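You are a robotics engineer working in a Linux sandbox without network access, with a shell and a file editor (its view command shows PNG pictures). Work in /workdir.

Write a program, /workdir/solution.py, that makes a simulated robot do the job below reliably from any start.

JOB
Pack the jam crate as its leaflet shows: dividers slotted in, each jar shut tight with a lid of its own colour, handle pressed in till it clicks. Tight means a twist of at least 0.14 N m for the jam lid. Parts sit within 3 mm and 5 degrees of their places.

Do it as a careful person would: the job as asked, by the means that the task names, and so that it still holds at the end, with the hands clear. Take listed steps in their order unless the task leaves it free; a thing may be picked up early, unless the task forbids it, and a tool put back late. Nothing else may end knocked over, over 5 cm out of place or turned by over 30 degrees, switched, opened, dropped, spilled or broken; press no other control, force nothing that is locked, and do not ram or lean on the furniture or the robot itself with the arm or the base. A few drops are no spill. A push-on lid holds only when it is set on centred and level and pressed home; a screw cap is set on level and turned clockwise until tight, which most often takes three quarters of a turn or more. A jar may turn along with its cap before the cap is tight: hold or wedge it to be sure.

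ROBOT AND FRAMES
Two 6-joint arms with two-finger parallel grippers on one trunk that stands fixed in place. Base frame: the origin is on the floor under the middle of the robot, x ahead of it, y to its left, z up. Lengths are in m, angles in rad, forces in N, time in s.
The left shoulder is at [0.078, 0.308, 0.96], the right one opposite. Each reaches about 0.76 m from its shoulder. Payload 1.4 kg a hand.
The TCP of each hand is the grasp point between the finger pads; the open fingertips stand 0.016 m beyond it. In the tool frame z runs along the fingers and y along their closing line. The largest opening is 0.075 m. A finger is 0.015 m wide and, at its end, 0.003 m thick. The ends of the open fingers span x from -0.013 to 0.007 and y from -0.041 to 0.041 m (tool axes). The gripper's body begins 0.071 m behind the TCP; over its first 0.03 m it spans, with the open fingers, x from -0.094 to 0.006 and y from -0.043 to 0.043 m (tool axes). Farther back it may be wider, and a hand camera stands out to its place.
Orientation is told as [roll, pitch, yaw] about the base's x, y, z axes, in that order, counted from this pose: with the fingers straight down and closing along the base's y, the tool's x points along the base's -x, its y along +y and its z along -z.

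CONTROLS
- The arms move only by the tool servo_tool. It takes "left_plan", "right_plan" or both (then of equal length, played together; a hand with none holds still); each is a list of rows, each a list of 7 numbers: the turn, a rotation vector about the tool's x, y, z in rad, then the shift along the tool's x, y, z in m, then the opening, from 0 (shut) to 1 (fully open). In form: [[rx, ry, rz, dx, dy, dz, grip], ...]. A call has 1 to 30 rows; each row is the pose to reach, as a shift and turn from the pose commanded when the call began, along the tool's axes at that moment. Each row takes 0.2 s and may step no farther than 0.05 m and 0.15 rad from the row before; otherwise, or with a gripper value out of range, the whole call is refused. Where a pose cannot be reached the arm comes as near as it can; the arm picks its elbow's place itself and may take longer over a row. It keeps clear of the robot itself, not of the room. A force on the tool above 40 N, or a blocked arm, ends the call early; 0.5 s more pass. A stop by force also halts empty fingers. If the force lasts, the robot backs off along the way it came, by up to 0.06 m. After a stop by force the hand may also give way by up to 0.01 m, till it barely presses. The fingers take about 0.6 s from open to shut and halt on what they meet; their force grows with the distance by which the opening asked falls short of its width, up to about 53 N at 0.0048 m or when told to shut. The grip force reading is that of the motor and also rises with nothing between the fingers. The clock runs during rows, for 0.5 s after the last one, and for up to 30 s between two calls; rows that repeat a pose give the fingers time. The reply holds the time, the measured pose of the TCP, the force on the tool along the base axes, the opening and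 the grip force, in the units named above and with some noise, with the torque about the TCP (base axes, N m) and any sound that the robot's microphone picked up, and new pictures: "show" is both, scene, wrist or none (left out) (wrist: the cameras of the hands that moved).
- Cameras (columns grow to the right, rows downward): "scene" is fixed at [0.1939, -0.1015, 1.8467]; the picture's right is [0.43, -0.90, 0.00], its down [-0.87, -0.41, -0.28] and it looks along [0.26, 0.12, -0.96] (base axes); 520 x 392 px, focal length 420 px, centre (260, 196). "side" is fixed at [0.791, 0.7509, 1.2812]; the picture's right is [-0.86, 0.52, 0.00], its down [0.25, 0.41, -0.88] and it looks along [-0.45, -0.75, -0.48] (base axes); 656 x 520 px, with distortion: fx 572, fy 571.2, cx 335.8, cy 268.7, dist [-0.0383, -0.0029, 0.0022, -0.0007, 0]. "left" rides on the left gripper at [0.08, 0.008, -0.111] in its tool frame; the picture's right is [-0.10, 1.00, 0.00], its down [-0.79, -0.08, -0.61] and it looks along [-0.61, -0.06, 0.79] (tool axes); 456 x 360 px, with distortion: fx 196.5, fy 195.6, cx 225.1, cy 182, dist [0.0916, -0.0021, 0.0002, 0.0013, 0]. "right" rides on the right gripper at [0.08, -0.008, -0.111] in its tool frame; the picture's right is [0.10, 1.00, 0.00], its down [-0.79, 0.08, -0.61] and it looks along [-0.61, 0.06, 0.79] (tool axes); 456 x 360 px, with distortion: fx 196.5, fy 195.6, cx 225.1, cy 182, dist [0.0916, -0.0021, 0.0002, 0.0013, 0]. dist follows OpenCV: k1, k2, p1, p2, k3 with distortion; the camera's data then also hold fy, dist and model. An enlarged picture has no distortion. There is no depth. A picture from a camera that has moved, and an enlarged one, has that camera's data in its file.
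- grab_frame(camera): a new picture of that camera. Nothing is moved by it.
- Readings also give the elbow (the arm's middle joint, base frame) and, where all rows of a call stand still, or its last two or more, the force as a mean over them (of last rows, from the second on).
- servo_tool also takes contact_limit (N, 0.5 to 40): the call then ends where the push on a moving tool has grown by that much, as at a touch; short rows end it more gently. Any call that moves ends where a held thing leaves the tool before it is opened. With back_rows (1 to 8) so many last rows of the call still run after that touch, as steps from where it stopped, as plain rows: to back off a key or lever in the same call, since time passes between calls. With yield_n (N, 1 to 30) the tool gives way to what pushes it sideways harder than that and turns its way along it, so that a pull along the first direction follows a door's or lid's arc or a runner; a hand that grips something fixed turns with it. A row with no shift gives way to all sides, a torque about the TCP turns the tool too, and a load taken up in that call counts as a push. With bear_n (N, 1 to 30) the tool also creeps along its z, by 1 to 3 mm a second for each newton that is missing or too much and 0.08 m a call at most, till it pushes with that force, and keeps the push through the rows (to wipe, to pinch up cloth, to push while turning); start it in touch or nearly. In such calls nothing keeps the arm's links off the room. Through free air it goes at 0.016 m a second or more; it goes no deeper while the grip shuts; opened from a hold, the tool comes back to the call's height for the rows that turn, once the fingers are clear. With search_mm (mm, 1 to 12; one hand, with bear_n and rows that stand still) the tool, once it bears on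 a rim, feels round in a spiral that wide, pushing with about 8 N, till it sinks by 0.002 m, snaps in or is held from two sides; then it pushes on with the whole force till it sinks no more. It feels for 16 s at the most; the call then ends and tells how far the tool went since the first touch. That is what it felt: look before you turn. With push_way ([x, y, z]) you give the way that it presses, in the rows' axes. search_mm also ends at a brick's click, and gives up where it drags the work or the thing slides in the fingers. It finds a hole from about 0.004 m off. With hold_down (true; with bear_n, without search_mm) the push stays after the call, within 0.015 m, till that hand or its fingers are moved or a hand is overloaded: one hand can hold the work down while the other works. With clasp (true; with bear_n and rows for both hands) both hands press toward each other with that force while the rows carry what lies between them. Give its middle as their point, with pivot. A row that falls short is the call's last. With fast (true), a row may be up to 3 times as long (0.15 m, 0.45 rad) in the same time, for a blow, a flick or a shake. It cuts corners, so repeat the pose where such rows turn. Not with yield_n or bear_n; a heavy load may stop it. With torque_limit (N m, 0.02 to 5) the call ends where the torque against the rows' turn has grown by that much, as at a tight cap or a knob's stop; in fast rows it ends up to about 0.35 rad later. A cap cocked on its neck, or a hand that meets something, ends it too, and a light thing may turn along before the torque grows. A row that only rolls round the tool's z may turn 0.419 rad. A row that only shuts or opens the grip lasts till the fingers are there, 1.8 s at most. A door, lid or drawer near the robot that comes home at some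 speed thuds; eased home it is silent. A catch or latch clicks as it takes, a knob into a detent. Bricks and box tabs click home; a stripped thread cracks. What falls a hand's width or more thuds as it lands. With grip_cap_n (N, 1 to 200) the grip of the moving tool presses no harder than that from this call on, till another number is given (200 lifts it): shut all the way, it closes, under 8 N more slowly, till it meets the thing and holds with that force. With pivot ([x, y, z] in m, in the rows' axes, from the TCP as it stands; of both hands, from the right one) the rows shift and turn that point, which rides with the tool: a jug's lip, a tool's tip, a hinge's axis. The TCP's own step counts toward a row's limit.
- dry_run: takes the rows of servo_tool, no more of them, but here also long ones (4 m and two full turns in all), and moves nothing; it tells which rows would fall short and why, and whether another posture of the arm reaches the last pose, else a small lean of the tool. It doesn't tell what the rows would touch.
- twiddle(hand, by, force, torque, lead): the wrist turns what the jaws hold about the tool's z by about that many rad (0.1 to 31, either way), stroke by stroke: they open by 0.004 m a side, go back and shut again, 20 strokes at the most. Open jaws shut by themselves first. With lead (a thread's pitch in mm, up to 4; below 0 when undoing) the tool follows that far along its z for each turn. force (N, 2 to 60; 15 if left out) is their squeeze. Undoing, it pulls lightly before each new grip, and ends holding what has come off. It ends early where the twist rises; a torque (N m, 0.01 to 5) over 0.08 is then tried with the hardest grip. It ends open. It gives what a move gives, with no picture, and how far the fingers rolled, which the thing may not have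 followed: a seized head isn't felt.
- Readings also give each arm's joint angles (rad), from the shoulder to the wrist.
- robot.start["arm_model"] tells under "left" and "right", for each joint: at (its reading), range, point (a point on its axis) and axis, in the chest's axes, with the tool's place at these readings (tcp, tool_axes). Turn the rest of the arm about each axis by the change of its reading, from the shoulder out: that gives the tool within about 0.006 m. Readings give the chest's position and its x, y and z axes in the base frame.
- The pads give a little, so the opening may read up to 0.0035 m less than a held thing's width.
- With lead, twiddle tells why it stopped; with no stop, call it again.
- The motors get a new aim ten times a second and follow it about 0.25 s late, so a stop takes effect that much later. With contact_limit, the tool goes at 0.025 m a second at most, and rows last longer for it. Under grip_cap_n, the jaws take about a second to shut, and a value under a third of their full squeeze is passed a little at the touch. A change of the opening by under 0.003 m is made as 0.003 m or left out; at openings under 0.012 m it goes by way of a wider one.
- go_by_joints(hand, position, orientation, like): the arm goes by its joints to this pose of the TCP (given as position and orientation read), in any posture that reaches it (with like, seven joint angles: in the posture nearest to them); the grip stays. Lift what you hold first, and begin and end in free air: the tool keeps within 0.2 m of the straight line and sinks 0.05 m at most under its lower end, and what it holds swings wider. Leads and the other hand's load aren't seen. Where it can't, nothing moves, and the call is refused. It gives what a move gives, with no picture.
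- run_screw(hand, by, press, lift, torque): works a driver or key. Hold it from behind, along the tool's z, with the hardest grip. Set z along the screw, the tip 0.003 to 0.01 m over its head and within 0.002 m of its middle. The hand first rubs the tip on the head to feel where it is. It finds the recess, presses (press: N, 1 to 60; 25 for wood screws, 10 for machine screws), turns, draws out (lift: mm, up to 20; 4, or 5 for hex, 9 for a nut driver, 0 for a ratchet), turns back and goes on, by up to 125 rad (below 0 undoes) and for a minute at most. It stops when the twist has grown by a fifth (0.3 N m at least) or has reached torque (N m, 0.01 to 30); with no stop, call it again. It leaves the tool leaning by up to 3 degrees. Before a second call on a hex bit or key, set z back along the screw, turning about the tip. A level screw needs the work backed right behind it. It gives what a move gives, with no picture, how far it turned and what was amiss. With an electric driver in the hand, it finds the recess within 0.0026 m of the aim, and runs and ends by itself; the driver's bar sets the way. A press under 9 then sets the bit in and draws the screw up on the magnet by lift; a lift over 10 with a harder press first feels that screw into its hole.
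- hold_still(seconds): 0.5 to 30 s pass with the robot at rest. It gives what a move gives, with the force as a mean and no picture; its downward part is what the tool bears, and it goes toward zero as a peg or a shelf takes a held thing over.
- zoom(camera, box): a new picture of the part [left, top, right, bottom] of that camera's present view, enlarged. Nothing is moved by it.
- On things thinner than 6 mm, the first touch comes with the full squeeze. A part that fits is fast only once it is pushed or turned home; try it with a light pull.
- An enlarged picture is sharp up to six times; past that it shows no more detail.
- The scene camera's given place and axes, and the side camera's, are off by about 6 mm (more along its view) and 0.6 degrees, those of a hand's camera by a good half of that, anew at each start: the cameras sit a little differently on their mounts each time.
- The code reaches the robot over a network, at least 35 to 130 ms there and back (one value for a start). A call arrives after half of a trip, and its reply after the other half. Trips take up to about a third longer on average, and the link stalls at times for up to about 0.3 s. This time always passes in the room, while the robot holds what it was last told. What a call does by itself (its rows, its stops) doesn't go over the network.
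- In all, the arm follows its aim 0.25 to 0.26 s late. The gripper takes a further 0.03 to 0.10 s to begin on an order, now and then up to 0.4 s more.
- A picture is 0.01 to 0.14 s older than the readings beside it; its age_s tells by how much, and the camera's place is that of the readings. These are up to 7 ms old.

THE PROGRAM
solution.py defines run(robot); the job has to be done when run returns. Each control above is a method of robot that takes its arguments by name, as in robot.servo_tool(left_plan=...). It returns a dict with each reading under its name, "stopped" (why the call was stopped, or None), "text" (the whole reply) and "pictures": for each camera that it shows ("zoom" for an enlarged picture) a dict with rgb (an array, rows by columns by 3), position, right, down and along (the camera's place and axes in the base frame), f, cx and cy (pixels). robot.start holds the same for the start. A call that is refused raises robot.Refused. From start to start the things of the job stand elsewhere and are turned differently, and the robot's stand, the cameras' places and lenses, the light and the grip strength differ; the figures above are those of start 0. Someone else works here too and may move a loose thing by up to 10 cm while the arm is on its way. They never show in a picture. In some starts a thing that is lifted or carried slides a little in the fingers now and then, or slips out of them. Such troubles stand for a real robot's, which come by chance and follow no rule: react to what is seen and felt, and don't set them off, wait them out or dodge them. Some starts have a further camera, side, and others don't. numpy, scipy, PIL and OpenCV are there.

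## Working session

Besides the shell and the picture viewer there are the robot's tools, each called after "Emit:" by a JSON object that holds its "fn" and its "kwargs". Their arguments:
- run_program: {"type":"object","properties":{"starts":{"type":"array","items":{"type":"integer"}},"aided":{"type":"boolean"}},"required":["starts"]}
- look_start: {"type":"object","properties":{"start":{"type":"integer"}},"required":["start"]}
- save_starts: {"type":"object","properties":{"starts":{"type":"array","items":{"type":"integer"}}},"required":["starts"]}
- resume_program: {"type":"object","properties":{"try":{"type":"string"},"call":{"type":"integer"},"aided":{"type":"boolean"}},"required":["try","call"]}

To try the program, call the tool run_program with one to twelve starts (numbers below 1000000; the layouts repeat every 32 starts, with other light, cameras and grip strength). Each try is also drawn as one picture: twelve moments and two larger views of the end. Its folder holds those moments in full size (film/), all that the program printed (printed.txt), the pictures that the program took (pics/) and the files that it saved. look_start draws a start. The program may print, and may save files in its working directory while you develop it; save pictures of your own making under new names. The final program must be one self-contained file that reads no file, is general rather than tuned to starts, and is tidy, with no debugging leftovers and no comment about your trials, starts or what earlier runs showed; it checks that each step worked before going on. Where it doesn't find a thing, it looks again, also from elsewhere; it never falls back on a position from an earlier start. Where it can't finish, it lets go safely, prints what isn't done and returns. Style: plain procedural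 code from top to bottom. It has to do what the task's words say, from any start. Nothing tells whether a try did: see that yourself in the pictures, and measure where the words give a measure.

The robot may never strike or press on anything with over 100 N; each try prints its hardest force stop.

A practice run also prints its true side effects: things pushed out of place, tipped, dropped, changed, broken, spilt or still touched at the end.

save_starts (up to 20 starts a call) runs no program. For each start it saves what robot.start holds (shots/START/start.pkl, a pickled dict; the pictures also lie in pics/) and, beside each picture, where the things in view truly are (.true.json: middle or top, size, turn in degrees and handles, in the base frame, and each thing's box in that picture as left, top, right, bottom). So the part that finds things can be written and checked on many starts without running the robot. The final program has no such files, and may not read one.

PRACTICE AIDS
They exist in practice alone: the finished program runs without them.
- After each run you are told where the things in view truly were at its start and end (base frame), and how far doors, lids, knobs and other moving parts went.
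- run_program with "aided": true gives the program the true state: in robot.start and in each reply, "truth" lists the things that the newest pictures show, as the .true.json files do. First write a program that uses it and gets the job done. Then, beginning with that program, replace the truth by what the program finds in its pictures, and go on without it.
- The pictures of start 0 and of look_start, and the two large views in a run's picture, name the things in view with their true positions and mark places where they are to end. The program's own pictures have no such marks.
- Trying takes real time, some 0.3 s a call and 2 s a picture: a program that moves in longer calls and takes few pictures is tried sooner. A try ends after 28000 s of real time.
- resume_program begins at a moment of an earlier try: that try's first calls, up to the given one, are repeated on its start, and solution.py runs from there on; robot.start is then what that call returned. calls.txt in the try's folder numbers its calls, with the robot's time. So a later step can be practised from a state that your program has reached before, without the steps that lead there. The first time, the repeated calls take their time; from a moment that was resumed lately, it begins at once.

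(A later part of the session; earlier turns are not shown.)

```bash
cd /workdir; cat src/j_handle.py
```

```text
# ---------------------------------------------------------------- picking up and setting down

SPIRAL = np.array([(*circle(min(2 * step, 2.5 + step / 6), 8)[step % 8], -step / 12) for step in range(18)]) * MM
ASIDE = np.array([(0, 0), (0, 0), (0, 1.5), (0, -1.5), (1.5, 0), (-1.5, 0)]) * MM
# How far a part may move unseen: on the table, as the fingers shut, between the pads, and in the rack.
NUDGE = spread(0.05, 3, 4, 0.05)
PINCH = np.array([2 * DEG, 0.4 * DEG, 1.5 * DEG, 0.5 * MM, 1.5 * MM, 0.3 * MM])
SLIDE = np.array([0.1 * DEG, 3 * DEG, 0.2 * DEG, 3 * MM, 0.1 * MM, 3 * MM])
LEAN = np.array([6 * DEG, 0.1 * DEG, 1 * DEG, 1 * MM, 1 * MM, 0.1 * MM])


def height_over(name, base, home):
    return place(name, base)[2, 3] - home[2, 3]


def holding_at(hand, name, base, home, height):
    """The tool pose that holds a part this high over its home in the frame of base."""
    return place(base) @ shift(z=height) @ home @ inverse(place(name, hand))


def holds_something(hand):
    return readings[hand + "_grip_width"] > 1.5 * MM and notes[hand + " opening"] == 0


def still_held(robot, hand, name):
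    """Looks how a part lies in the hand now. Returns whether it is still there."""
    loosen(name, 0.08 * SLIDE)
    if holds_something(hand) and not measure(robot, hand, name, SLIDE):
        measure(robot, hand, name, 3 * SLIDE)
    return holds_something(hand)


def note_pinch(hand, name):
    """Takes in that the middle plane of a pinched part, or its axis, lies midway between the pads."""
    placed, effect = relative(name, hand)
    kind, (x, _, z) = kind_of(name), carry(inverse(placed), PAD)
    if kind in ("short", "long"):
        points = np.array([(x + dx * MM, 0, z + dz * MM) for dx in (-30, 30) for dz in (-60, 60)])
    elif kind == "tipped":
        points = np.array([(x + dx * MM, 0, z + dz * MM) for dx in (-20, 20) for dz in (-5, 5)])
    elif kind == "handle":
        points = np.array([(x + dx * MM, 0, BAR_Z) for dx in (-12, 12)])
    else:
        points = np.array([(0, 0, z + dz * MM) for dz in (-12, 12)])
    rows = np.c_[np.cross(points, placed[1, :3]), np.tile(placed[1, :3], (len(points), 1))] / (0.3 * MM)
    correct(effect, rows.T @ rows, -rows.T @ carry(placed, points)[:, 1] / (0.3 * MM))


def shut_on(robot, hand, name):
    """Shuts the fingers. Returns whether they met the part's width; from then on it rides with the hand."""
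    kind = kind_of(name)
    width = set_opening(robot, hand, 0)
    say("width", width)  #DEV
    if not -2.5 * MM < width - WIDTHS[kind] < 1.5 * MM:
        set_opening(robot, hand, min(FULL_OPENING, max(width, WIDTHS[kind]) + 12 * MM))
        return False
    attach(name, hand)
    if kind != "crate":
        loosen(name, PINCH * ((0.3, 1, 1, 1, 1, 1) if kind == "handle" else 1))
        note_pinch(hand, name)
    return True


def grip(robot, hand, name, grasp):
    """Takes hold of a part with this grasp, looking at it on the way. Returns whether that worked."""
    kind = kind_of(name)
    openings = WIDTHS[kind] + np.array([18, 14, 11]) * MM
    gaps = [clearance((place(name) @ grasp)[None], hand_balls(opening), obstacles(name)) for opening in openings]
    notes[hand + " opening"] = openings[np.minimum(gaps, 3 * MM).round(3).argmax()]

    def over(height):
        return shift(z=height) @ place(name) @ grasp

    if not travel(robot, hand, joints_for(hand, over(LIFTS[kind] + 5 * MM))) or not undisturbed(robot):
        return False
    if root_of(name) != "crate":
        measure(robot, "scene", "crate", NUDGE)
    if root_of(name) != name and not measure(robot, hand, root_of(name), NUDGE):
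        return False
    view = view_of(robot, hand, name, 8 * MM)
    if not recognise(view, name, LEAN if root_of(name) == "rack" else NUDGE):
        return False
    if kind == "jar" and notes["labels"][name] < 0.6 and read_labels(view, name):
        return False
    if glide(robot, hand, over(22 * MM)) or not measure(robot, hand, name):
        return False
    if not settle(robot, hand, lambda: over(20 * MM), PAD[None], level=1.2 * MM, height=4 * MM):
        return False
    glide(robot, hand, over(0), 6 * MM)
    settle(robot, hand, lambda: over(0), PAD[None], level=1.0 * MM, height=1.3 * MM, tries=4)
    measure(robot, hand, name)
    say("before close", tw(inverse(over(0)) @ place(hand)))  #DEV
    near = settle(robot, hand, lambda: over(0), PAD[None], level=2 * MM, height=2 * MM, tries=2)
    return near and shut_on(robot, hand, name)


def line_up(robot, hand, name, base, home, entry):
    """Brings the held part to just above the height entry. Returns whether it is held and its goal is in sight."""
    corners = models[name]["corners"]
    feet = corners[corners[:, 2] < corners[:, 2].min() + MM]
    if not (still_held(robot, hand, name) and measure(robot, hand, root_of(base), NUDGE)):
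        return False
    if base in JARS:
        measure(robot, hand, base)
    glide(robot, hand, holding_at(hand, name, base, home, entry + 7 * MM), 8 * MM)
    for tries in (3, 10):
        measure(robot, hand, root_of(base))
        if not still_held(robot, hand, name):
            return False
        if name == "handle":
            measure(robot, "scene", base, NUDGE)
            measure(robot, "scene", name, SLIDE)
        points = carry(place(name, hand), feet)
        settle(robot, hand, lambda: holding_at(hand, name, base, home, entry + 4 * MM), points, tries=tries)
    say("settled", tw(inverse(home) @ place(name, base)))  #DEV
    return holds_something(hand)


def note_entry(name, base, home):
    """Takes in that a held part has found its way in, so that its foot is right over its home."""
    loosen(name, SLIDE)
    loosen(root_of(base), 0.3 * NUDGE)
    placed, effect = relative(name, base)
    rows = np.eye(6)[3:5] / (0.5 * MM)
    say("entered", tw(inverse(home) @ placed))  #DEV
    correct(effect, rows.T @ rows, rows.T @ to_twist(inverse(placed) @ home)[3:5] / (0.5 * MM))


def feel_round(robot, hand, name, base, home):
    """Rubs a part that is blocked round in a widening spiral. Returns whether it has dropped in."""
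    start = height_over(name, base, home)
    for step in np.diff(SPIRAL, axis=0):
        if glide(robot, hand, shift(*step) @ place(hand)):
            return False
        say("feel", tw(inverse(home) @ place(name, base)), readings[hand + "_wrist_force"])  #DEV
        if height_over(name, base, home) < start - 2.5 * MM:
            note_entry(name, base, home)
            return True
    return False


def lower(robot, hand, name, base, home, floor, feel=False):
    """Lowers the held part in short steps to the height floor over its home. Returns whether it got there."""
    lag = 0.0
    while height_over(name, base, home) > floor:
        height = height_over(name, base, home)
        if lag < 8 * MM:
            lag += 3 * MM
            if glide(robot, hand, holding_at(hand, name, base, home, height - 3 * MM)):
                return False
        elif not feel or not feel_round(robot, hand, name, base, home):
            return False
        lag -= height - height_over(name, base, home)
        say("lower", tw(inverse(home) @ place(name, base)), "lag %.1f" % (lag / MM), readings[hand + "_wrist_force"])  #DEV
    return True


def bring(robot, hand, task):
    """Takes the held part to the home that suits its grasp best and starts it in. Returns that home, or None.

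    A jar or lid that is blocked feels for its way in. Other parts would turn in the fingers: they are lifted again.
    """
    name, base, entry = task["name"], task["base"], task["entry"]
    costs = finishing(hand, task, inverse(place(name, hand))[None])[:, 0]
    home = task["homes"][costs.argmin()]
    say("deliver", name, base, "%.1f" % costs.min())  #DEV
    above = joints_for(hand, holding_at(hand, name, base, home, entry + 20 * MM))
    if np.isinf(costs.min()) or not travel(robot, hand, above):
        return None
    if base is None:
        return home if still_held(robot, hand, name) else None
    rounded = name in JARS + LIDS
    for aside in ASIDE[:2] if rounded else ASIDE:
        aim = home @ shift(*aside)
        if not line_up(robot, hand, name, base, aim, entry):
            return None
        if lower(robot, hand, name, base, aim, entry - task["way in"], feel=rounded):
            if aside.any():
                note_entry(name, base, home)
            return home
        rise(robot, hand, entry + 20 * MM - height_over(name, base, home))
    return None


def let_go(robot, hand, name, base, home):
    """Opens the hand and backs off; the part is taken to stand in its home or, on the table, right under the hand."""
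    set_opening(robot, hand, WIDTHS[kind_of(name)] + 12 * MM)
    if base is None:
        lay_down(name, None, upright((*place(name)[:2, 3], TABLE_Z), yaw_of(place(name))), spread(0.1, 1.5, 1.5, 0.1))
    else:
        set_frame(name, base, home, spread(0.3, 2, 1, 0.3) if name in JARS else spread(0.3, 0.3, 0.4, 0.4))
    loosen(hand, spread(0.2, 0.2, 0.7, 1))
    rise(robot, hand, 30 * MM)


def set_down(robot, hand, name, home):
    """Sets the held part on the table, eases the push and lets go. Returns whether it is seen standing there."""
    glide(robot, hand, holding_at(hand, name, None, home, 7 * MM), 8 * MM)
    lower(robot, hand, name, None, home, -12 * MM)
    if not holds_something(hand) or height_over(name, None, home) > 20 * MM:
        return False
    glide(robot, hand, shift(z=5 * MM) @ place(hand))
    let_go(robot, hand, name, None, home)
    notes["moved"].append(name)
    return measure(robot, hand, name, NUDGE)


def draw_crate(robot, hand, home):
    """Slides the gripped crate to another place, hardly lifting it."""
    glide(robot, hand, shift(z=6 * MM) @ place(hand))
    glide(robot, hand, holding_at(hand, "crate", None, home, 4 * MM), 6 * MM)
    return set_down(robot, hand, "crate", upright((*place("crate")[:2, 3], TABLE_Z), yaw_of(home)))


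# ---------------------------------------------------------------- sliding in, screwing on, pressing home

LID_SEAT = shift(z=56 * MM)
TIGHT_TWIST = 0.32  # N m over the usual reading: 0.14 with ample room for the joints' friction
LEAST_TURN = 120 * DEG  # a lid that binds sooner sits askew
JAR_PLAY = 6 * DEG  # how far a jar can turn in its cell, either way


def slide_home(robot, hand, name, base, home):
    """Slides a part that has entered down to its seat. Returns whether it got there."""
    if base == "crate" and name not in JARS and not lower(robot, hand, name, base, home, 9 * MM, feel=True):
        return False
    glide(robot, hand, holding_at(hand, name, base, home, -5 * MM), 8 * MM)
    push = 2 if name in JARS else 6
    push_down(robot, hand, push)
    measure(robot, hand, base, NUDGE)
    say("down", tw(inverse(home) @ place(name, base)), readings[hand + "_wrist_force"])  #DEV
    seated = height_over(name, base, home) < 5.5 * MM
    push_down(robot, hand, -push)
    return seated


def press_home(robot, hand, name, base, home):
    """Presses the handle harder and harder till it clicks. Returns whether it did."""
    lower(robot, hand, name, base, home, -4 * MM)
    push, clicked = 0, False
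    while push < 40 and not clicked:
        if push_down(robot, hand, 2):
            return False
        push, clicked = push + 2, any(sound in readings["text"].partition("heard:")[2] for sound in ("snap", "click"))
        say("press", push, tw(inverse(home) @ place(name, base)), readings[hand + "_wrist_force"])  #DEV
    push_down(robot, hand, -push)
    return clicked


def swivel(robot, hand, name, angle, climb=0.0):
    """Turns the hand about the upright axis of a lid."""
    axis = place(name)[:3, 3]
    shares = np.linspace(0, 1, 2 + int(abs(angle) / 0.11))[1:]
    tools = [upright(axis + climb * min(1, 3 * share) * UP, angle * share) @ shift(*-axis) @ place(hand)
             for share in shares]
    return play(robot, hand, joints_for(hand, np.array(tools)))


def square_up(robot, hand, lid):
    """Turns a jar that is wound against the walls of its cell back, by its tight lid, to the middle of its play."""
    square = yaw_of(place(hand)) + JAR_PLAY
    for _ in range(5):
        if wrap(square - yaw_of(place(hand))) > 0.6 * DEG:
            swivel(robot, hand, lid, wrap(square - yaw_of(place(hand))))
    say("askew %.1f" % (wrap(yaw_of(place(hand)) - square) / DEG))  #DEV


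def screw_home(robot, hand, name, jar, home):
    """Turns a lid clockwise, stroke by stroke, till it is tight; the cell keeps the jar from turning with it."""
    grasp, twists = inverse(place(name, hand)), [0.1] * 3
    lower(robot, hand, name, jar, home, -6 * MM)
    for _ in range(10):
        turned, excess = 0.0, 0.0
        while turned < STROKE_STEPS * HEADINGS[1] - DEG and excess < TIGHT_TWIST:
            step = HEADINGS[1] / (1 if excess < 0.1 else 2)
            if swivel(robot, hand, name, -step, -0.06 * MM) or not holds_something(hand):
                return False
            twists.append(readings[hand + "_wrist_torque"][2])
            turned, excess = turned + step, twists[-1] - np.percentile(twists, 40)
            notes["turned"][name] += step
            say("turn %.0f" % (notes["turned"][name] / DEG), tw(place(name, jar))[3:], readings[hand + "_wrist_force"], "%.2f" % twists[-1])  #DEV
        if excess >= TIGHT_TWIST:
            square_up(robot, hand, name)
            loosen("crate", 0.5 * NUDGE)
            return notes["turned"][name] > LEAST_TURN
        set_opening(robot, hand, WIDTHS["lid"] + 10 * MM)
        set_frame(name, jar, shift(z=1.5 * MM) @ home, spread(0.5, 0, 0.3, 1))
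        swivel(robot, hand, name, wrap(yaw_of(place(name) @ grasp @ inverse(place(hand)))), 5 * MM)
        measure(robot, hand, name)
        settle(robot, hand, lambda: place(name) @ grasp, PAD[None], level=1 * MM, height=1.3 * MM, tries=5)
        if not shut_on(robot, hand, name):
            return False
        glide(robot, hand, shift(z=-5 * MM) @ place(hand))
    return False


def sits_right(robot, hand, name, base, home):
    """Looks at a part that has been let go, a divider from the side. Returns False where it is out of its place."""
    if kind_of(name) in ("short", "long") and base == "crate":
        across = place(name)[:3, 1] * np.sign(place(name)[:3, 1] @ (ARM_FOOT[hand] - place(name))[:3, 3])
        if hover_over(robot, hand, place(name)[:3, 3] + (0.1 if kind_of(name) == "short" else 0.02) * across, 0.11):
            set_opening(robot, hand, FULL_OPENING)
    measure(robot, hand, root_of(base), NUDGE)
    measure(robot, hand, name, spread(3, 1, 1.5, 5))
    error = inverse(home) @ place(name, base)
    say("LEFT AT", name, tw(error))  #DEV
    return np.abs(to_twist(error)[:3]).max() < 4 * DEG and np.abs(error[:3, 3]).max() < 2.5 * MM


def seat(robot, hand, name, base, home):
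    """Takes a part that has entered all the way home and lets go. Returns whether it sits there."""
    if base is None:
        return set_down(robot, hand, name, home)
    finish = screw_home if base in JARS else press_home if (name, base) == ("handle", "crate") else slide_home
    finished = finish(robot, hand, name, base, home)
    let_go(robot, hand, name, base, home)
    return sits_right(robot, hand, name, base, home) and finished
```

```bash
cd /workdir; awk -F'[][ ]' '$2>=1139 && $2<=1260' runs/040_start122/trace.txt | cut -c1-150 | head -130
```

```text
[1139 1131s] fit right lid red 2 q 0.62 n 84 moved [-0.1 -0.7 -0.   1.  -0.1  0.7] other 0.63 
[1139 1131s] LEFT AT lid red 2 [-0.  -0.1  0.   0.3 -0.   0.2]
[1139 1131s] checkpoint
[1139 1131s] PLAN handle -> crate right cost 0.0 pitch 10 [0. 0.]
[1141 1136s] bare {}
[1142 1136s] fit scene crate q 0.70 n 602 moved [-0.1 -0.   0.2  0.4 -0.4  0.8] other 0.70 
[1143 1136s] fit right rack q 0.76 n 370 moved [-0.  -0.   0.3  0.2 -1.9 -0. ] other 0.76 
[1144 1136s] fit right handle q 0.90 n 102 moved [ 0.4 -0.   0.3 -0.2  0.2 -0.2] other 0.90 
[1146 1138s] fit right handle q 0.90 n 106 moved [ 0.1  0.   0.  -0.4 -0.  -0.3]  
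[1153 1143s] fit right handle q 0.89 n 105 moved [ 0.  -0.  -0.  -0.3 -0.2  0.3]  
[1153 1143s] before close [ 0.1  0.3 -0.2  1.2  1.   1.4]
[1154 1144s] width 0.0126
[1156 1146s] fit right handle q 0.86 n 58 moved [ 0.   0.  -0.   0.   0.1  0.2] other 0.87 
[1156 1146s] deliver handle crate 0.0
[1158 1151s] fit right handle q 0.69 n 59 moved [-0.   0.1 -0.  -0.3 -0.   0.2] other 0.73 
[1159 1151s] fit right crate q 0.83 n 124 moved [ 0.   0.1  0.  -0.8 -0.8 -0.6] other 0.84 
[1161 1153s] fit right crate q 0.84 n 113 moved [ 0.   0.   0.  -0.3 -0.2 -0.3]  
[1162 1153s] fit right handle q 0.65 n 59 moved [-0.   0.1 -0.  -0.3 -0.   0.2] other 0.69 
[1163 1153s] fit scene crate q 0.67 n 313 moved [-0.1 -0.1  0.1  0.2  0.   0.9] other 0.67 
[1164 1153s] fit scene handle q 0.34 n 42 moved [ 0.6 -0.5  0.3  0.8 -1.6 -0. ] other 0.43 
[1166 1155s] fit right crate q 0.85 n 113 moved [-0.1  0.1  0.1 -0.   0.4 -0.2]  
[1167 1155s] fit right handle q 0.64 n 58 moved [-0.   0.2 -0.1 -0.3  0.   0.2] other 0.66 
[1168 1155s] fit scene crate q 0.69 n 303 moved [-0.1 -0.  -0.1  0.1 -0.2  0.4] other 0.69 
[1169 1155s] fit scene handle q 0.50 n 27 moved [ 0.3  0.1  0.1 -0.9 -1.4  1.4] other 0.49 
[1169 1155s] settled [ 0.5  0.   0.3  0.2 -0.  30.7]
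[1170 1157s] lower [ 0.5  0.4  0.3 -1.4  1.9 24.1] lag -3.6 [3.4, 1.2, 0.0]
[1171 1158s] lower [ 0.5  0.4  0.  -1.4  1.7 23.7] lag -1.0 [3.1, 1.4, 2.1]
[1172 1159s] lower [-0.1 -0.  -0.  -1.2  1.5 23. ] lag 1.3 [3.2, 0.3, 2.6]
[1173 1160s] lower [-0.   0.1 -0.  -1.5  1.8 22.5] lag 3.8 [-2.4, -2.0, 2.1]
[1174 1160s] lower [-0.1  0.1 -0.1 -1.   0.7 22. ] lag 6.3 [-3.3, -4.4, 1.6]
[1175 1161s] lower [ 0.   0.2  0.  -0.9  0.4 22. ] lag 9.3 [-0.5, 0.1, 5.8]
[1178 1164s] fit right handle q 0.72 n 58 moved [ 0.   0.1  0.  -0.1  0.1  0.4] other 0.72 
[1179 1164s] fit right crate q 0.81 n 129 moved [-0.3  0.1 -0.  -0.5 -0.2  0.2] other 0.81 
[1181 1165s] fit right crate q 0.83 n 114 moved [-0.2  0.  -0.   0.6  0.8 -0.2]  
[1182 1165s] fit right handle q 0.65 n 58 moved [ 0.   0.1 -0.  -0.1  0.1  0.4] other 0.68 
[1183 1165s] fit scene crate q 0.69 n 314 moved [-0.1 -0.  -0.  -0.  -0.2  0.3] other 0.69 
[1184 1165s] fit scene handle q 0.10 n 27 moved [-0.  -0.1  0.   0.5 -0.1 -0.5] other 0.38 REJECTED
[1187 1168s] fit right crate q 0.85 n 110 moved [-0.2 -0.  -0.1  0.3 -0.  -0.8]  
[1188 1168s] fit right handle q 0.60 n 58 moved [ 0.   0.1 -0.  -0.1  0.1  0.2] other 0.65 
[1189 1168s] fit scene crate q 0.68 n 308 moved [-0.1 -0.  -0.  -0.  -0.2  0.4] other 0.68 
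[1190 1168s] fit scene handle q 0.18 n 29 moved [ 0.1 -0.1  0.3  0.3 -1.   0. ] other 0.34 REJECTED
[1191 1170s] settled [ 0.1  0.   0.1  0.3  0.2 32.9]
[1192 1171s] lower [-0.3 -0.   0.   0.3 -1.7 29.8] lag -0.0 [2.9, 2.6, 1.1]
[1193 1172s] lower [-0.2 -0.1  0.   0.7 -1.6 27.9] lag 1.0 [-2.5, -1.2, 0.1]
[1194 1172s] lower [-0.1  0.1  0.  -0.8  0.4 24.5] lag 0.6 [2.6, 1.7, 1.9]
[1195 1173s] lower [-0.1  0.1  0.  -0.8  0.4 24.1] lag 3.2 [0.5, -0.6, 2.2]
[1196 1174s] lower [-0.1  0.1 -0.  -0.8  0.4 23.7] lag 5.8 [-0.9, -1.2, 2.5]
[1197 1175s] lower [ 0.1  0.1  0.  -0.7  0.8 21.8] lag 6.9 [-2.6, -1.6, 3.2]
[1198 1176s] lower [ 0.1  0.   0.  -0.5  0.7 21.7] lag 9.8 [-0.1, -0.3, 6.3]
[1201 1178s] fit right handle q 0.67 n 58 moved [ 0.1  0.2 -0.  -0.3  0.2  0.3] other 0.65 
[1202 1178s] fit right crate q 0.82 n 130 moved [-0.2  0.1  0.  -0.4 -0.4  0.3] other 0.82 
[1204 1180s] fit right crate q 0.81 n 123 moved [-0.1 -0.   0.1 -0.3  0.2  0.3]  
[1205 1180s] fit right handle q 0.59 n 57 moved [ 0.1  0.1 -0.  -0.2  0.2  0.3] other 0.59 
[1206 1180s] fit scene crate q 0.71 n 315 moved [-0.1 -0.1 -0.   0.  -0.1  0.8] other 0.70 
[1207 1180s] fit scene handle q 0.40 n 20 moved [-0.3  0.1 -0.2 -0.5  0.7  0.6] other 0.24 
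[1210 1183s] fit right crate q 0.83 n 113 moved [-0.1 -0.1 -0.1  0.9  0.2 -0.4]  
[1211 1183s] fit right handle q 0.61 n 57 moved [ 0.1  0.   0.  -0.   0.2  0.1] other 0.65 
[1212 1183s] fit scene crate q 0.71 n 316 moved [-0.1 -0.1 -0.  -0.  -0.1  0.4] other 0.70 
[1213 1183s] fit scene handle q 0.05 n 28 moved [ 0.   0.  -0.  -0.3  0.   0.4] other 0.12 REJECTED
[1217 1187s] settled [-0.   0.1  0.1 -0.3 -0.6 30.2]
[1218 1188s] lower [-0.1  0.   0.1  0.9 -0.3 28.5] lag 1.3 [3.2, 0.8, 1.0]
[1219 1189s] lower [-0.2 -0.   0.1  1.1 -0.6 28.4] lag 4.2 [2.4, 2.0, 2.5]
[1220 1190s] lower [-0.1 -0.  -0.1 -1.2  0.  24.2] lag 2.9 [1.8, 2.2, 0.6]
[1221 1190s] lower [ 0.1  0.  -0.3 -1.1  0.4 23.5] lag 5.2 [0.6, 0.2, 2.5]
[1222 1191s] lower [-0.  -0.1 -0.3 -0.8 -0.  22.9] lag 7.7 [1.8, 0.4, 3.0]
[1223 1192s] lower [-0.  -0.  -0.2 -0.6 -0.1 22.8] lag 10.6 [0.2, -0.5, 3.3]
[1226 1194s] fit right handle q 0.62 n 57 moved [ 0.1  0.3 -0.  -0.6  0.2 -0.1] other 0.64 
[1227 1194s] fit right crate q 0.82 n 126 moved [-0.1  0.1 -0.1 -0.2 -0.5  0.1] other 0.82 
[1229 1196s] fit right crate q 0.84 n 118 moved [-0.   0.  -0.1  0.2  0.3 -0.2]  
[1230 1196s] fit right handle q 0.65 n 57 moved [ 0.1  0.2 -0.  -0.3  0.2 -0. ] other 0.69 
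[1231 1196s] fit scene crate q 0.70 n 308 moved [-0.1 -0.  -0.  -0.1 -0.1  0.1] other 0.69 
[1232 1196s] fit scene handle q 0.57 n 47 moved [ 0.4 -4.5  0.1 12.5 -0.7 -2.8] other 0.29 
[1232 1196s] SLIPPED handle
[1236 1200s] fit right crate q 0.81 n 139 moved [-0.1 -0.1  0.1 -0.4 -0.4 -0.3]  
[1237 1200s] fit right handle q 0.60 n 62 moved [  0.1   5.6  -0.  -11.3   0.4   4.1] other 0.45 
[1237 1200s] SLIPPED handle
[1238 1200s] fit scene crate q 0.71 n 313 moved [-0.1 -0.  -0.  -0.1 -0.1  0.7] other 0.72 
[1239 1200s] fit scene handle q 0.29 n 35 moved [ 0.  -0.6  0.4  1.2 -1.6 -0.4] other 0.36 REJECTED
[1243 1205s] settled [ 0.2 -0.1  0.   0.2  0.7 31.7]
[1244 1206s] lower [-0.  -0.3  0.   0.5  0.3 31.8] lag 3.1 [4.4, 3.0, 2.0]
[1245 1206s] lower [-0.3 -0.2 -0.2  0.8 -0.8 30.9] lag 5.2 [-0.8, -0.8, 0.9]
[1246 1207s] lower [-0.2 -0.1  0.3  0.5 -0.5 28. ] lag 5.2 [-2.0, -0.2, -0.1]
[1247 1208s] lower [-0.2  0.1  0.1 -0.1 -0.8 24.9] lag 5.1 [-7.1, -4.2, -1.5]
[1248 1209s] lower [-0.2 -0.  -0.   0.1 -1.1 23.7] lag 6.9 [-0.3, -1.0, 0.9]
[1249 1210s] lower [-0.3 -0.1  0.   0.8 -1.6 22.9] lag 9.1 [-2.0, -1.7, 0.5]
[1252 1212s] fit right handle q 0.60 n 62 moved [ 0.   0.6 -0.  -1.4  0.1 -0.3] other 0.63 
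[1253 1212s] fit right crate q 0.84 n 118 moved [-0.1 -0.  -0.1  0.5  0.5  0.1] other 0.84 
[1255 1214s] fit right crate q 0.84 n 117 moved [-0.1 -0.   0.  -0.2  0.2  0.3]  
[1256 1214s] fit right handle q 0.59 n 62 moved [ 0.   0.2 -0.  -0.8  0.1 -0.1] other 0.67 
[1257 1214s] fit scene crate q 0.66 n 302 moved [-0.1 -0.  -0.1 -0.   0.   1. ] other 0.66 
[1258 1214s] fit scene handle q 0.24 n 50 moved [ 0.7  0.3  0.2 -1.2 -0.8  1.6] other 0.34 REJECTED
```

View /workdir/runs/040_start122/film.png

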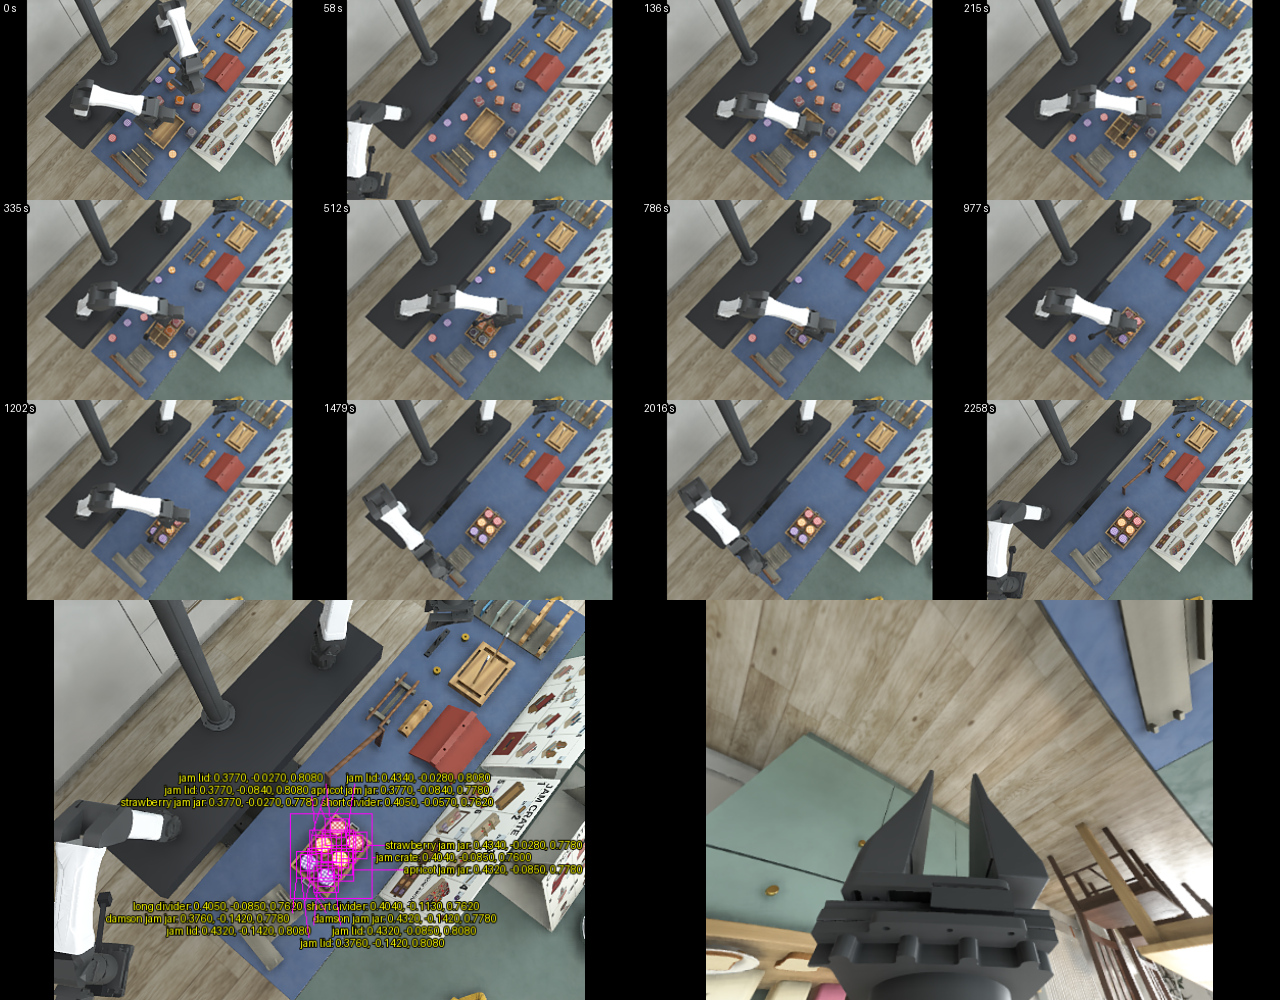

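```bash
cd /workdir; grep -n "handle" src/b_solids.py src/c_parts.py src/i_plan.py src/k_job.py src/g_look.py src/h_move.py src/f_filter.py src/a_base.py| cut -c1-170; grep -E "deliver|PLAN|SETBACK|LEFT AT|width|no route|checkpoint" runs/040_start122/trace.txt | awk -F'[][ ]' '$2>=1139' | cut -c1-150
```

```text
src/c_parts.py:10:               "long divider": shift(0, 0, 6 * MM), "handle": shift(0, -46 * MM, 6 * MM)}
src/c_parts.py:53:def handle_solids():
src/c_parts.py:112:    return {"crate": crate_solids, "rack": rack_solids, "handle": handle_solids,
src/i_plan.py:9:WIDTHS = {"short": 4 * MM, "long": 4 * MM, "jar": 34 * MM, "lid": 39.7 * MM, "handle": 13.8 * MM, "crate": 7 * MM,
src/i_plan.py:11:LIFTS = {"short": 50 * MM, "long": 50 * MM, "jar": 50 * MM, "lid": 35 * MM, "handle": 35 * MM, "crate": 25 * MM,
src/i_plan.py:13:RADII = {"jar": 32 * MM, "lid": 20 * MM, "handle": 100 * MM}
src/i_plan.py:184:    """What it costs to work at the crate in this pose: the right hand brings the handle, either hand the rest."""
src/k_job.py:5:PARTS = [*GROOVES, *JARS, *LIDS, "handle"]
src/k_job.py:114:    if entered and (name in LIDS or name == "handle"):
src/a_base.py:1:"""Packs the jam crate: dividers, jars, lids and handle, in the order of the leaflet.
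[1139 1131s] LEFT AT lid red 2 [-0.  -0.1  0.   0.3 -0.   0.2]
[1139 1131s] checkpoint
[1139 1131s] PLAN handle -> crate right cost 0.0 pitch 10 [0. 0.]
[1154 1144s] width 0.0126
[1156 1146s] deliver handle crate 0.0
[1299 1243s] SETBACK 29
[1299 1243s] deliver handle rack 0.0
[1427 1326s] SETBACK 26
[1427 1326s] deliver handle rack 0.0
[1563 1416s] SETBACK 23
[1563 1416s] deliver handle rack 0.0
[1688 1496s] SETBACK 20
[1688 1496s] deliver handle rack 0.0
[1824 1586s] SETBACK 17
[1824 1586s] deliver handle rack 1.9
[1970 1682s] SETBACK 14
[1970 1682s] deliver handle rack 15.5
[2115 1772s] LEFT AT handle [-0.4 -0.2  1.1  0.1  0.7 -0.3]
[2119 1777s] checkpoint
[2119 1777s] PLAN handle -> crate right cost 0.0 pitch 10 [0. 0.]
[2129 1786s] width 0.0126
[2132 1788s] deliver handle crate 0.0
[2277 1888s] SETBACK 11
[2277 1888s] deliver handle rack 0.0
[2415 1978s] SETBACK 8
[2415 1978s] deliver handle rack 0.0
[2538 2057s] SETBACK 5
[2538 2057s] deliver handle rack 1.0
[2667 2140s] SETBACK 2
[2667 2140s] deliver handle rack 35.2
[2809 2231s] no route
[2812 2231s] SETBACK -1
[2813 2231s] deliver handle None 0.0
[2833 2256s] checkpoint
```

```bash
cd /workdir; cat src/k_job.py
```

```text
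# ---------------------------------------------------------------- the job

GROOVES = {"short divider 1": (-28.5 * MM, np.pi / 2), "short divider 2": (28.5 * MM, np.pi / 2),
           "long divider": (0, 0)}  # x and yaw in the crate
PARTS = [*GROOVES, *JARS, *LIDS, "handle"]
HANDLE_SEAT = 12 * MM
RACK_PLAY = np.array([0.7 * DEG, 0.1 * DEG, 0.3 * DEG, 1 * MM, 0.3 * MM, 0.1 * MM])
PATIENCE = 32  # what may be spent on one part: a step costs 1, a setback 3


def look_over(robot):
    """Makes sure of where the things on the table are, and searches for missing ones, if need be from the hands."""
    for hand in HANDS:
        if riding_on(hand) != ["crate"]:
            park(robot, hand)
    for name in on_table():
        if name == "crate":
            notes["purple_end"] = place(name)[:3, 0]
        if kind_of(name) == "tipped" or not measure(robot, "scene", name, NUDGE):
            say("LOST", name)  #DEV
            del models[name]
    view = take_view(robot, "scene")
    notes.setdefault("mat", find_mat(view))
    find_in_view(robot, view)
    map_strangers(view)
    for hand, y in (("right", -0.25), ("right", -0.05), ("left", 0.05), ("left", 0.25)):
        point = np.array([notes["mat"][:, 0].mean(), y, TABLE_Z])
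        wanted = missing() if notes["calibrated"] else "crate" in missing()
        if wanted and not any(map(riding_on, HANDS)) and hover_over(robot, hand, point, 0.22):
            say("MISSING", missing())  #DEV
            find_in_view(robot, take_view(robot, hand, SPOTS[::8, ::8].reshape(-1, 3)))
            map_strangers(view)


def calibrate(robot, hand):
    """Learns where a hand's camera sits from the fingers, and where the hand truly is from the crate."""
    for swing in (0, 0.7, -0.7):
        if hover_over(robot, hand, place("crate")[:3, 3], 0.15, swing):
            for opening in (30 * MM, FULL_OPENING) if swing == 0 else ():
                set_opening(robot, hand, opening)
                measure(robot, hand, hand)
            measure(robot, hand, "crate")


def unrack(name):
    """From now on a part that stands in the rack counts as a thing of its own."""
    if name in notes["racked"]:
        notes["racked"].remove(name)
        models["rack"], models[name] = build_model("rack"), build_model(name)
        set_frame(name, "rack", RACK_PLACES[name], RACK_PLAY)


def jar_task(name):
    """A jar goes to its colour's far cell first, with its labels toward the crate's long sides if it possibly can."""
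    twins = [other for other in notes["done"] if other in JARS and colour_of(other) == colour_of(name)]
    row = -np.sign(place(twins[0], "crate")[1, 3]) if twins else np.copysign(1, place("crate")[0, 1])
    homes = [upright((CELL_X[colour_of(name)], row * CELL_Y, FLOOR_Z), quarter * np.pi / 2) for quarter in range(4)]
    return new_task(name, "crate", homes, 35 * MM, (0, 30, 0, 30))


def open_tasks():
    """The tasks that are left of the first step of the leaflet that isn't done."""
    left = [name for name in PARTS if name not in notes["done"]]
    if left[0] in RACK_PLACES:
        unrack(left[0])
        x, yaw = GROOVES.get(left[0], (0, 0))
        level, rim = (FLOOR_Z, WALL_Z) if left[0] in GROOVES else (HANDLE_SEAT, SOCKET_Z)
        homes = [upright((x, 0, level), yaw + half) for half in (0, np.pi)]
        tasks = [new_task(left[0], "crate", homes, WALL_Z - level, way_in=WALL_Z - rim + 5 * MM)]
    elif left[0] in JARS:
        tasks = [jar_task(name) for name in left if name in JARS]
    else:
        homes = [LID_SEAT @ upright((0, 0, 0), yaw) for yaw in HEADINGS]
        tasks = [new_task(name, jar, homes, JAR_HEIGHT - LID_SEAT[2, 3])
                 for name in left if name in LIDS for jar in JARS if colour_of(jar) == colour_of(name)
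                 and riding_on(jar) == ([] if name in on_table() else [name])]
    tasks = [task for task in tasks if task["name"] in models]
    for task in filter(begun, tasks):
        now = place(task["name"], task["base"])
        if task["base"] in JARS:
            set_frame(task["name"], task["base"], LID_SEAT, spread(1, 0, 0.5, 1.5))
            return [task]
        return [dict(task, homes=task["homes"][[np.abs(task["homes"] - now).sum((1, 2)).argmin()]], extras=0.0)]
    return tasks


def next_plan():
    """The next thing to do: right a jar, prepare, do a task of the leaflet, or bring its part within reach."""
    if "crate" not in models or "rack" not in models:
        return None
    righting = cheapest(plan_righting(name) for name in on_table() if kind_of(name) == "tipped")
    if righting:
        return righting
    tasks = open_tasks()
    plan = None if riding_on("crate") else plan_preparation()
    plan = plan or cheapest(map(plan_direct, tasks))
    if plan is None or plan["cost"] > 7 and plan["task"]["base"] is not None:
        loose = [task for task in tasks if task["name"] in JARS + LIDS]
        plan = cheapest([plan] + [plan_relay(task["name"], place("crate"), task) for task in loose])
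    return plan


def carry_out(robot, plan):
    """Carries out a plan and ticks its part off where it has reached its place. Returns whether all went well."""
    task, hand, name = plan["task"], plan["hand"], plan["task"]["name"]
    checkpoint()  #DEV
    say("PLAN", name, "->", task["base"], hand, "cost %.1f" % plan["cost"], "pitch %.0f" % (np.arcsin(-plan["grasp"][2, 0]) / DEG), task["homes"][0][:2, 3] / MM)  #DEV
    entered = begun(task)
    if not grip(robot, hand, name, plan["grasp"]):
        notes["failed"][hand].append(place(name) @ plan["grasp"])
        return False
    if name == "crate":
        return draw_crate(robot, hand, task["homes"][0])
    if entered and (name in LIDS or name == "handle"):
        home = min(task["homes"], key=lambda home: np.abs(home - place(name, task["base"])).sum())
    else:
        notes["turned"][name] = 0.0
        rise(robot, hand, 25 * MM + entered * task["entry"])
        home = bring(robot, hand, task) if still_held(robot, hand, name) else None
    if home is None or not seat(robot, hand, name, task["base"], home):
        return False
    if task["base"] is not None:
        notes["done"].append(name)
    if name in GROOVES:
        notes["slotted"][name] = home
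        models["crate"] = build_model("crate")
        del models[name]
    return True


def put_back(robot, hand, name, for_good):
    """Frees a hand: what came from the rack goes back there to be taken again, anything else onto a bare spot."""
    if name == "crate":
        set_down(robot, hand, name, upright((*place(name)[:2, 3], TABLE_Z), yaw_of(place(name))))
        return
    if name in RACK_PLACES and "rack" in models and not for_good:
        leans = [pose(turn(yaw * UP) @ turn([roll * DEG, 0, 0])) for roll in (0, -3, 3) for yaw in (0, np.pi)]
        task = new_task(name, "rack", RACK_PLACES[name] @ leans, 11 * MM, (0, 0, 2, 2, 2, 2))
    else:
        map_strangers(take_view(robot, "scene"))
        spots = free_spots(name, place("crate"))
        task = new_task(name, None, [upright(spot, yaw) for spot in spots for yaw in HEADINGS[::2]])
    home = bring(robot, hand, task) if len(task["homes"]) else None
    if home is not None:
        seat(robot, hand, name, task["base"], home)


def recover(robot, for_good=False):
    """At the start and after a setback: empties the hands and takes a fresh look at everything."""
    for hand in HANDS:
        if place(hand)[2, 3] < TABLE_Z + 0.14 and riding_on(hand) != ["crate"]:
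            rise(robot, hand, 20 * MM)
        for name in riding_on(hand):
            if holds_something(hand):
                put_back(robot, hand, name, for_good)
        for name in riding_on(hand):
            if not holds_something(hand):
                say("DROPPED", name)  #DEV
                del models[name]
    look_over(robot)


def advance(robot):
    """Takes the next step of the job. Returns whether it went well."""
    if "crate" in models and not notes["calibrated"]:
        for hand in HANDS:
            calibrate(robot, hand)
        notes["calibrated"] = True
        look_over(robot)
    plan = None if any(map(riding_on, HANDS)) else next_plan()
    return plan is not None and carry_out(robot, plan)


def pack(robot):
    """Works through the leaflet till all is done, or till too many tries in a row have added no part."""
    patience, in_order = PATIENCE, False
    while len(notes["done"]) < len(PARTS) and patience > 0:
        count = len(notes["done"])
        try:
            if not in_order:
                recover(robot)
            in_order = advance(robot)
        except robot.Refused as refusal:
            print("Refused:", refusal)
            in_order = False
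        patience = PATIENCE if len(notes["done"]) > count else patience - (1 if in_order else 3)
        if not in_order: say("SETBACK", patience)  #DEV


def run(robot):
    """Packs the crate, empties and parks the hands, and prints what isn't done."""
    robot = Traced(robot)  #DEV
    set_up_frames(robot.start)
    pack(robot)
    try:
        for _ in range(3):
            if any(map(riding_on, HANDS)):
                recover(robot, for_good=True)
        for hand in HANDS:
            park(robot, hand)
    except robot.Refused as refusal:
        print("Refused:", refusal)
    checkpoint()  #DEV
    left = [name for name in PARTS if name not in notes["done"]]
    print("Not done: " + ", ".join(left) if left else "The crate is packed.")
```

```bash
cd /workdir; cat mont.py | head -30; R=runs/040_start122; python3 mont.py v/h122.png 3 1.0 $R/fit1162.jpg $R/fit1163.jpg $R/fit1164.jpg $R/fit1169.jpg $R/fit1178.jpg $R/fit1184.jpg; python3 -c "
from PIL import Image; print(Image.open('v/h122.png').size)"; sed -n 45,70p src/c_parts.py
```

```text
import sys, cv2, numpy as np
def mont(files, out, cols=2, scale=1.0, label=True):
    ims=[cv2.imread(f) if isinstance(f,str) else f for f in files]
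    h=max(i.shape[0] for i in ims); w=max(i.shape[1] for i in ims)
    rows=(len(ims)+cols-1)//cols
    M=np.zeros((rows*h,cols*w,3),np.uint8)
    for k,i in enumerate(ims):
        r,c=divmod(k,cols); M[r*h:r*h+i.shape[0],c*w:c*w+i.shape[1]]=i
        if label and isinstance(files[k],str):
            cv2.putText(M,'/'.join(files[k].split('/')[-3:]).replace('/pics','').replace('.png',''),(c*w+2,r*h+12),0,0.4,(0,255,255),1)
    if scale!=1: M=cv2.resize(M,None,fx=scale,fy=scale,interpolation=cv2.INTER_AREA if scale<1 else cv2.INTER_CUBIC)
    cv2.imwrite(out,M)
if __name__=='__main__':
    mont(sys.argv[4:],sys.argv[1],int(sys.argv[2]),float(sys.argv[3]))
(2340, 1176)
def long_divider_solids():
    wing = np.array([(30.95, 0), (82.25, 0), (85, 2.75), (85, 34), (30.95, 34)])
    solids = [block((-26.05, 26.05), (-2, 2), (0, 34), BIRCH)]
    for s in (1, -1):
        solids += [slab(wing * (s, 1), 1, -2, 2, BIRCH), block((s * 26.05, s * 30.95), (-2, 2), (17.5, 34), BIRCH)]
    return solids


def handle_solids():
    legs = [block((s * 91.6, s * 97.1), (-9.8, 9.8), (0, 120), WALNUT) for s in (1, -1)]
    return legs + [slab(circle(6.9, 24) + (0, BAR_Z / MM), 0, -91.6, 91.6, WALNUT)]


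def rack_solids():
    solids = [block((-49.8, 49.8), (-16, 96), (0, 6), GREY), block((-104, 104), (-61.6, -16), (0, 6), GREY)]
    for s in (1, -1):
        solids += [block((-34.8, 34.8), (y + s * 2.3, y + s * 8.3), (6, 16), GREY) for y in (0, 40, 80)]
        solids += [block((x - 5.8, x + 5.8), (s * 10.3 - 46, s * 15.6 - 46), (6, 16.5), GREY) for x in (-94.35, 94.35)]
    return solids


def jar_solids(colour):
    """The jam's sides and surface, the glass as it shows and as an obstacle, the neck, its rim and its mouth."""
    jam, filling, glass = np.array(JAMS[colour]), rounded_square(22.85, 8.5), rounded_square(24.9, 8.9)
    behind_glass = 0.8 * jam + 0.1 * np.array(MAT)
    return [stack([(filling * 0.995, 5.8), (filling * 0.995, 45.9)], behind_glass, crease=0, weight=0.5),
```

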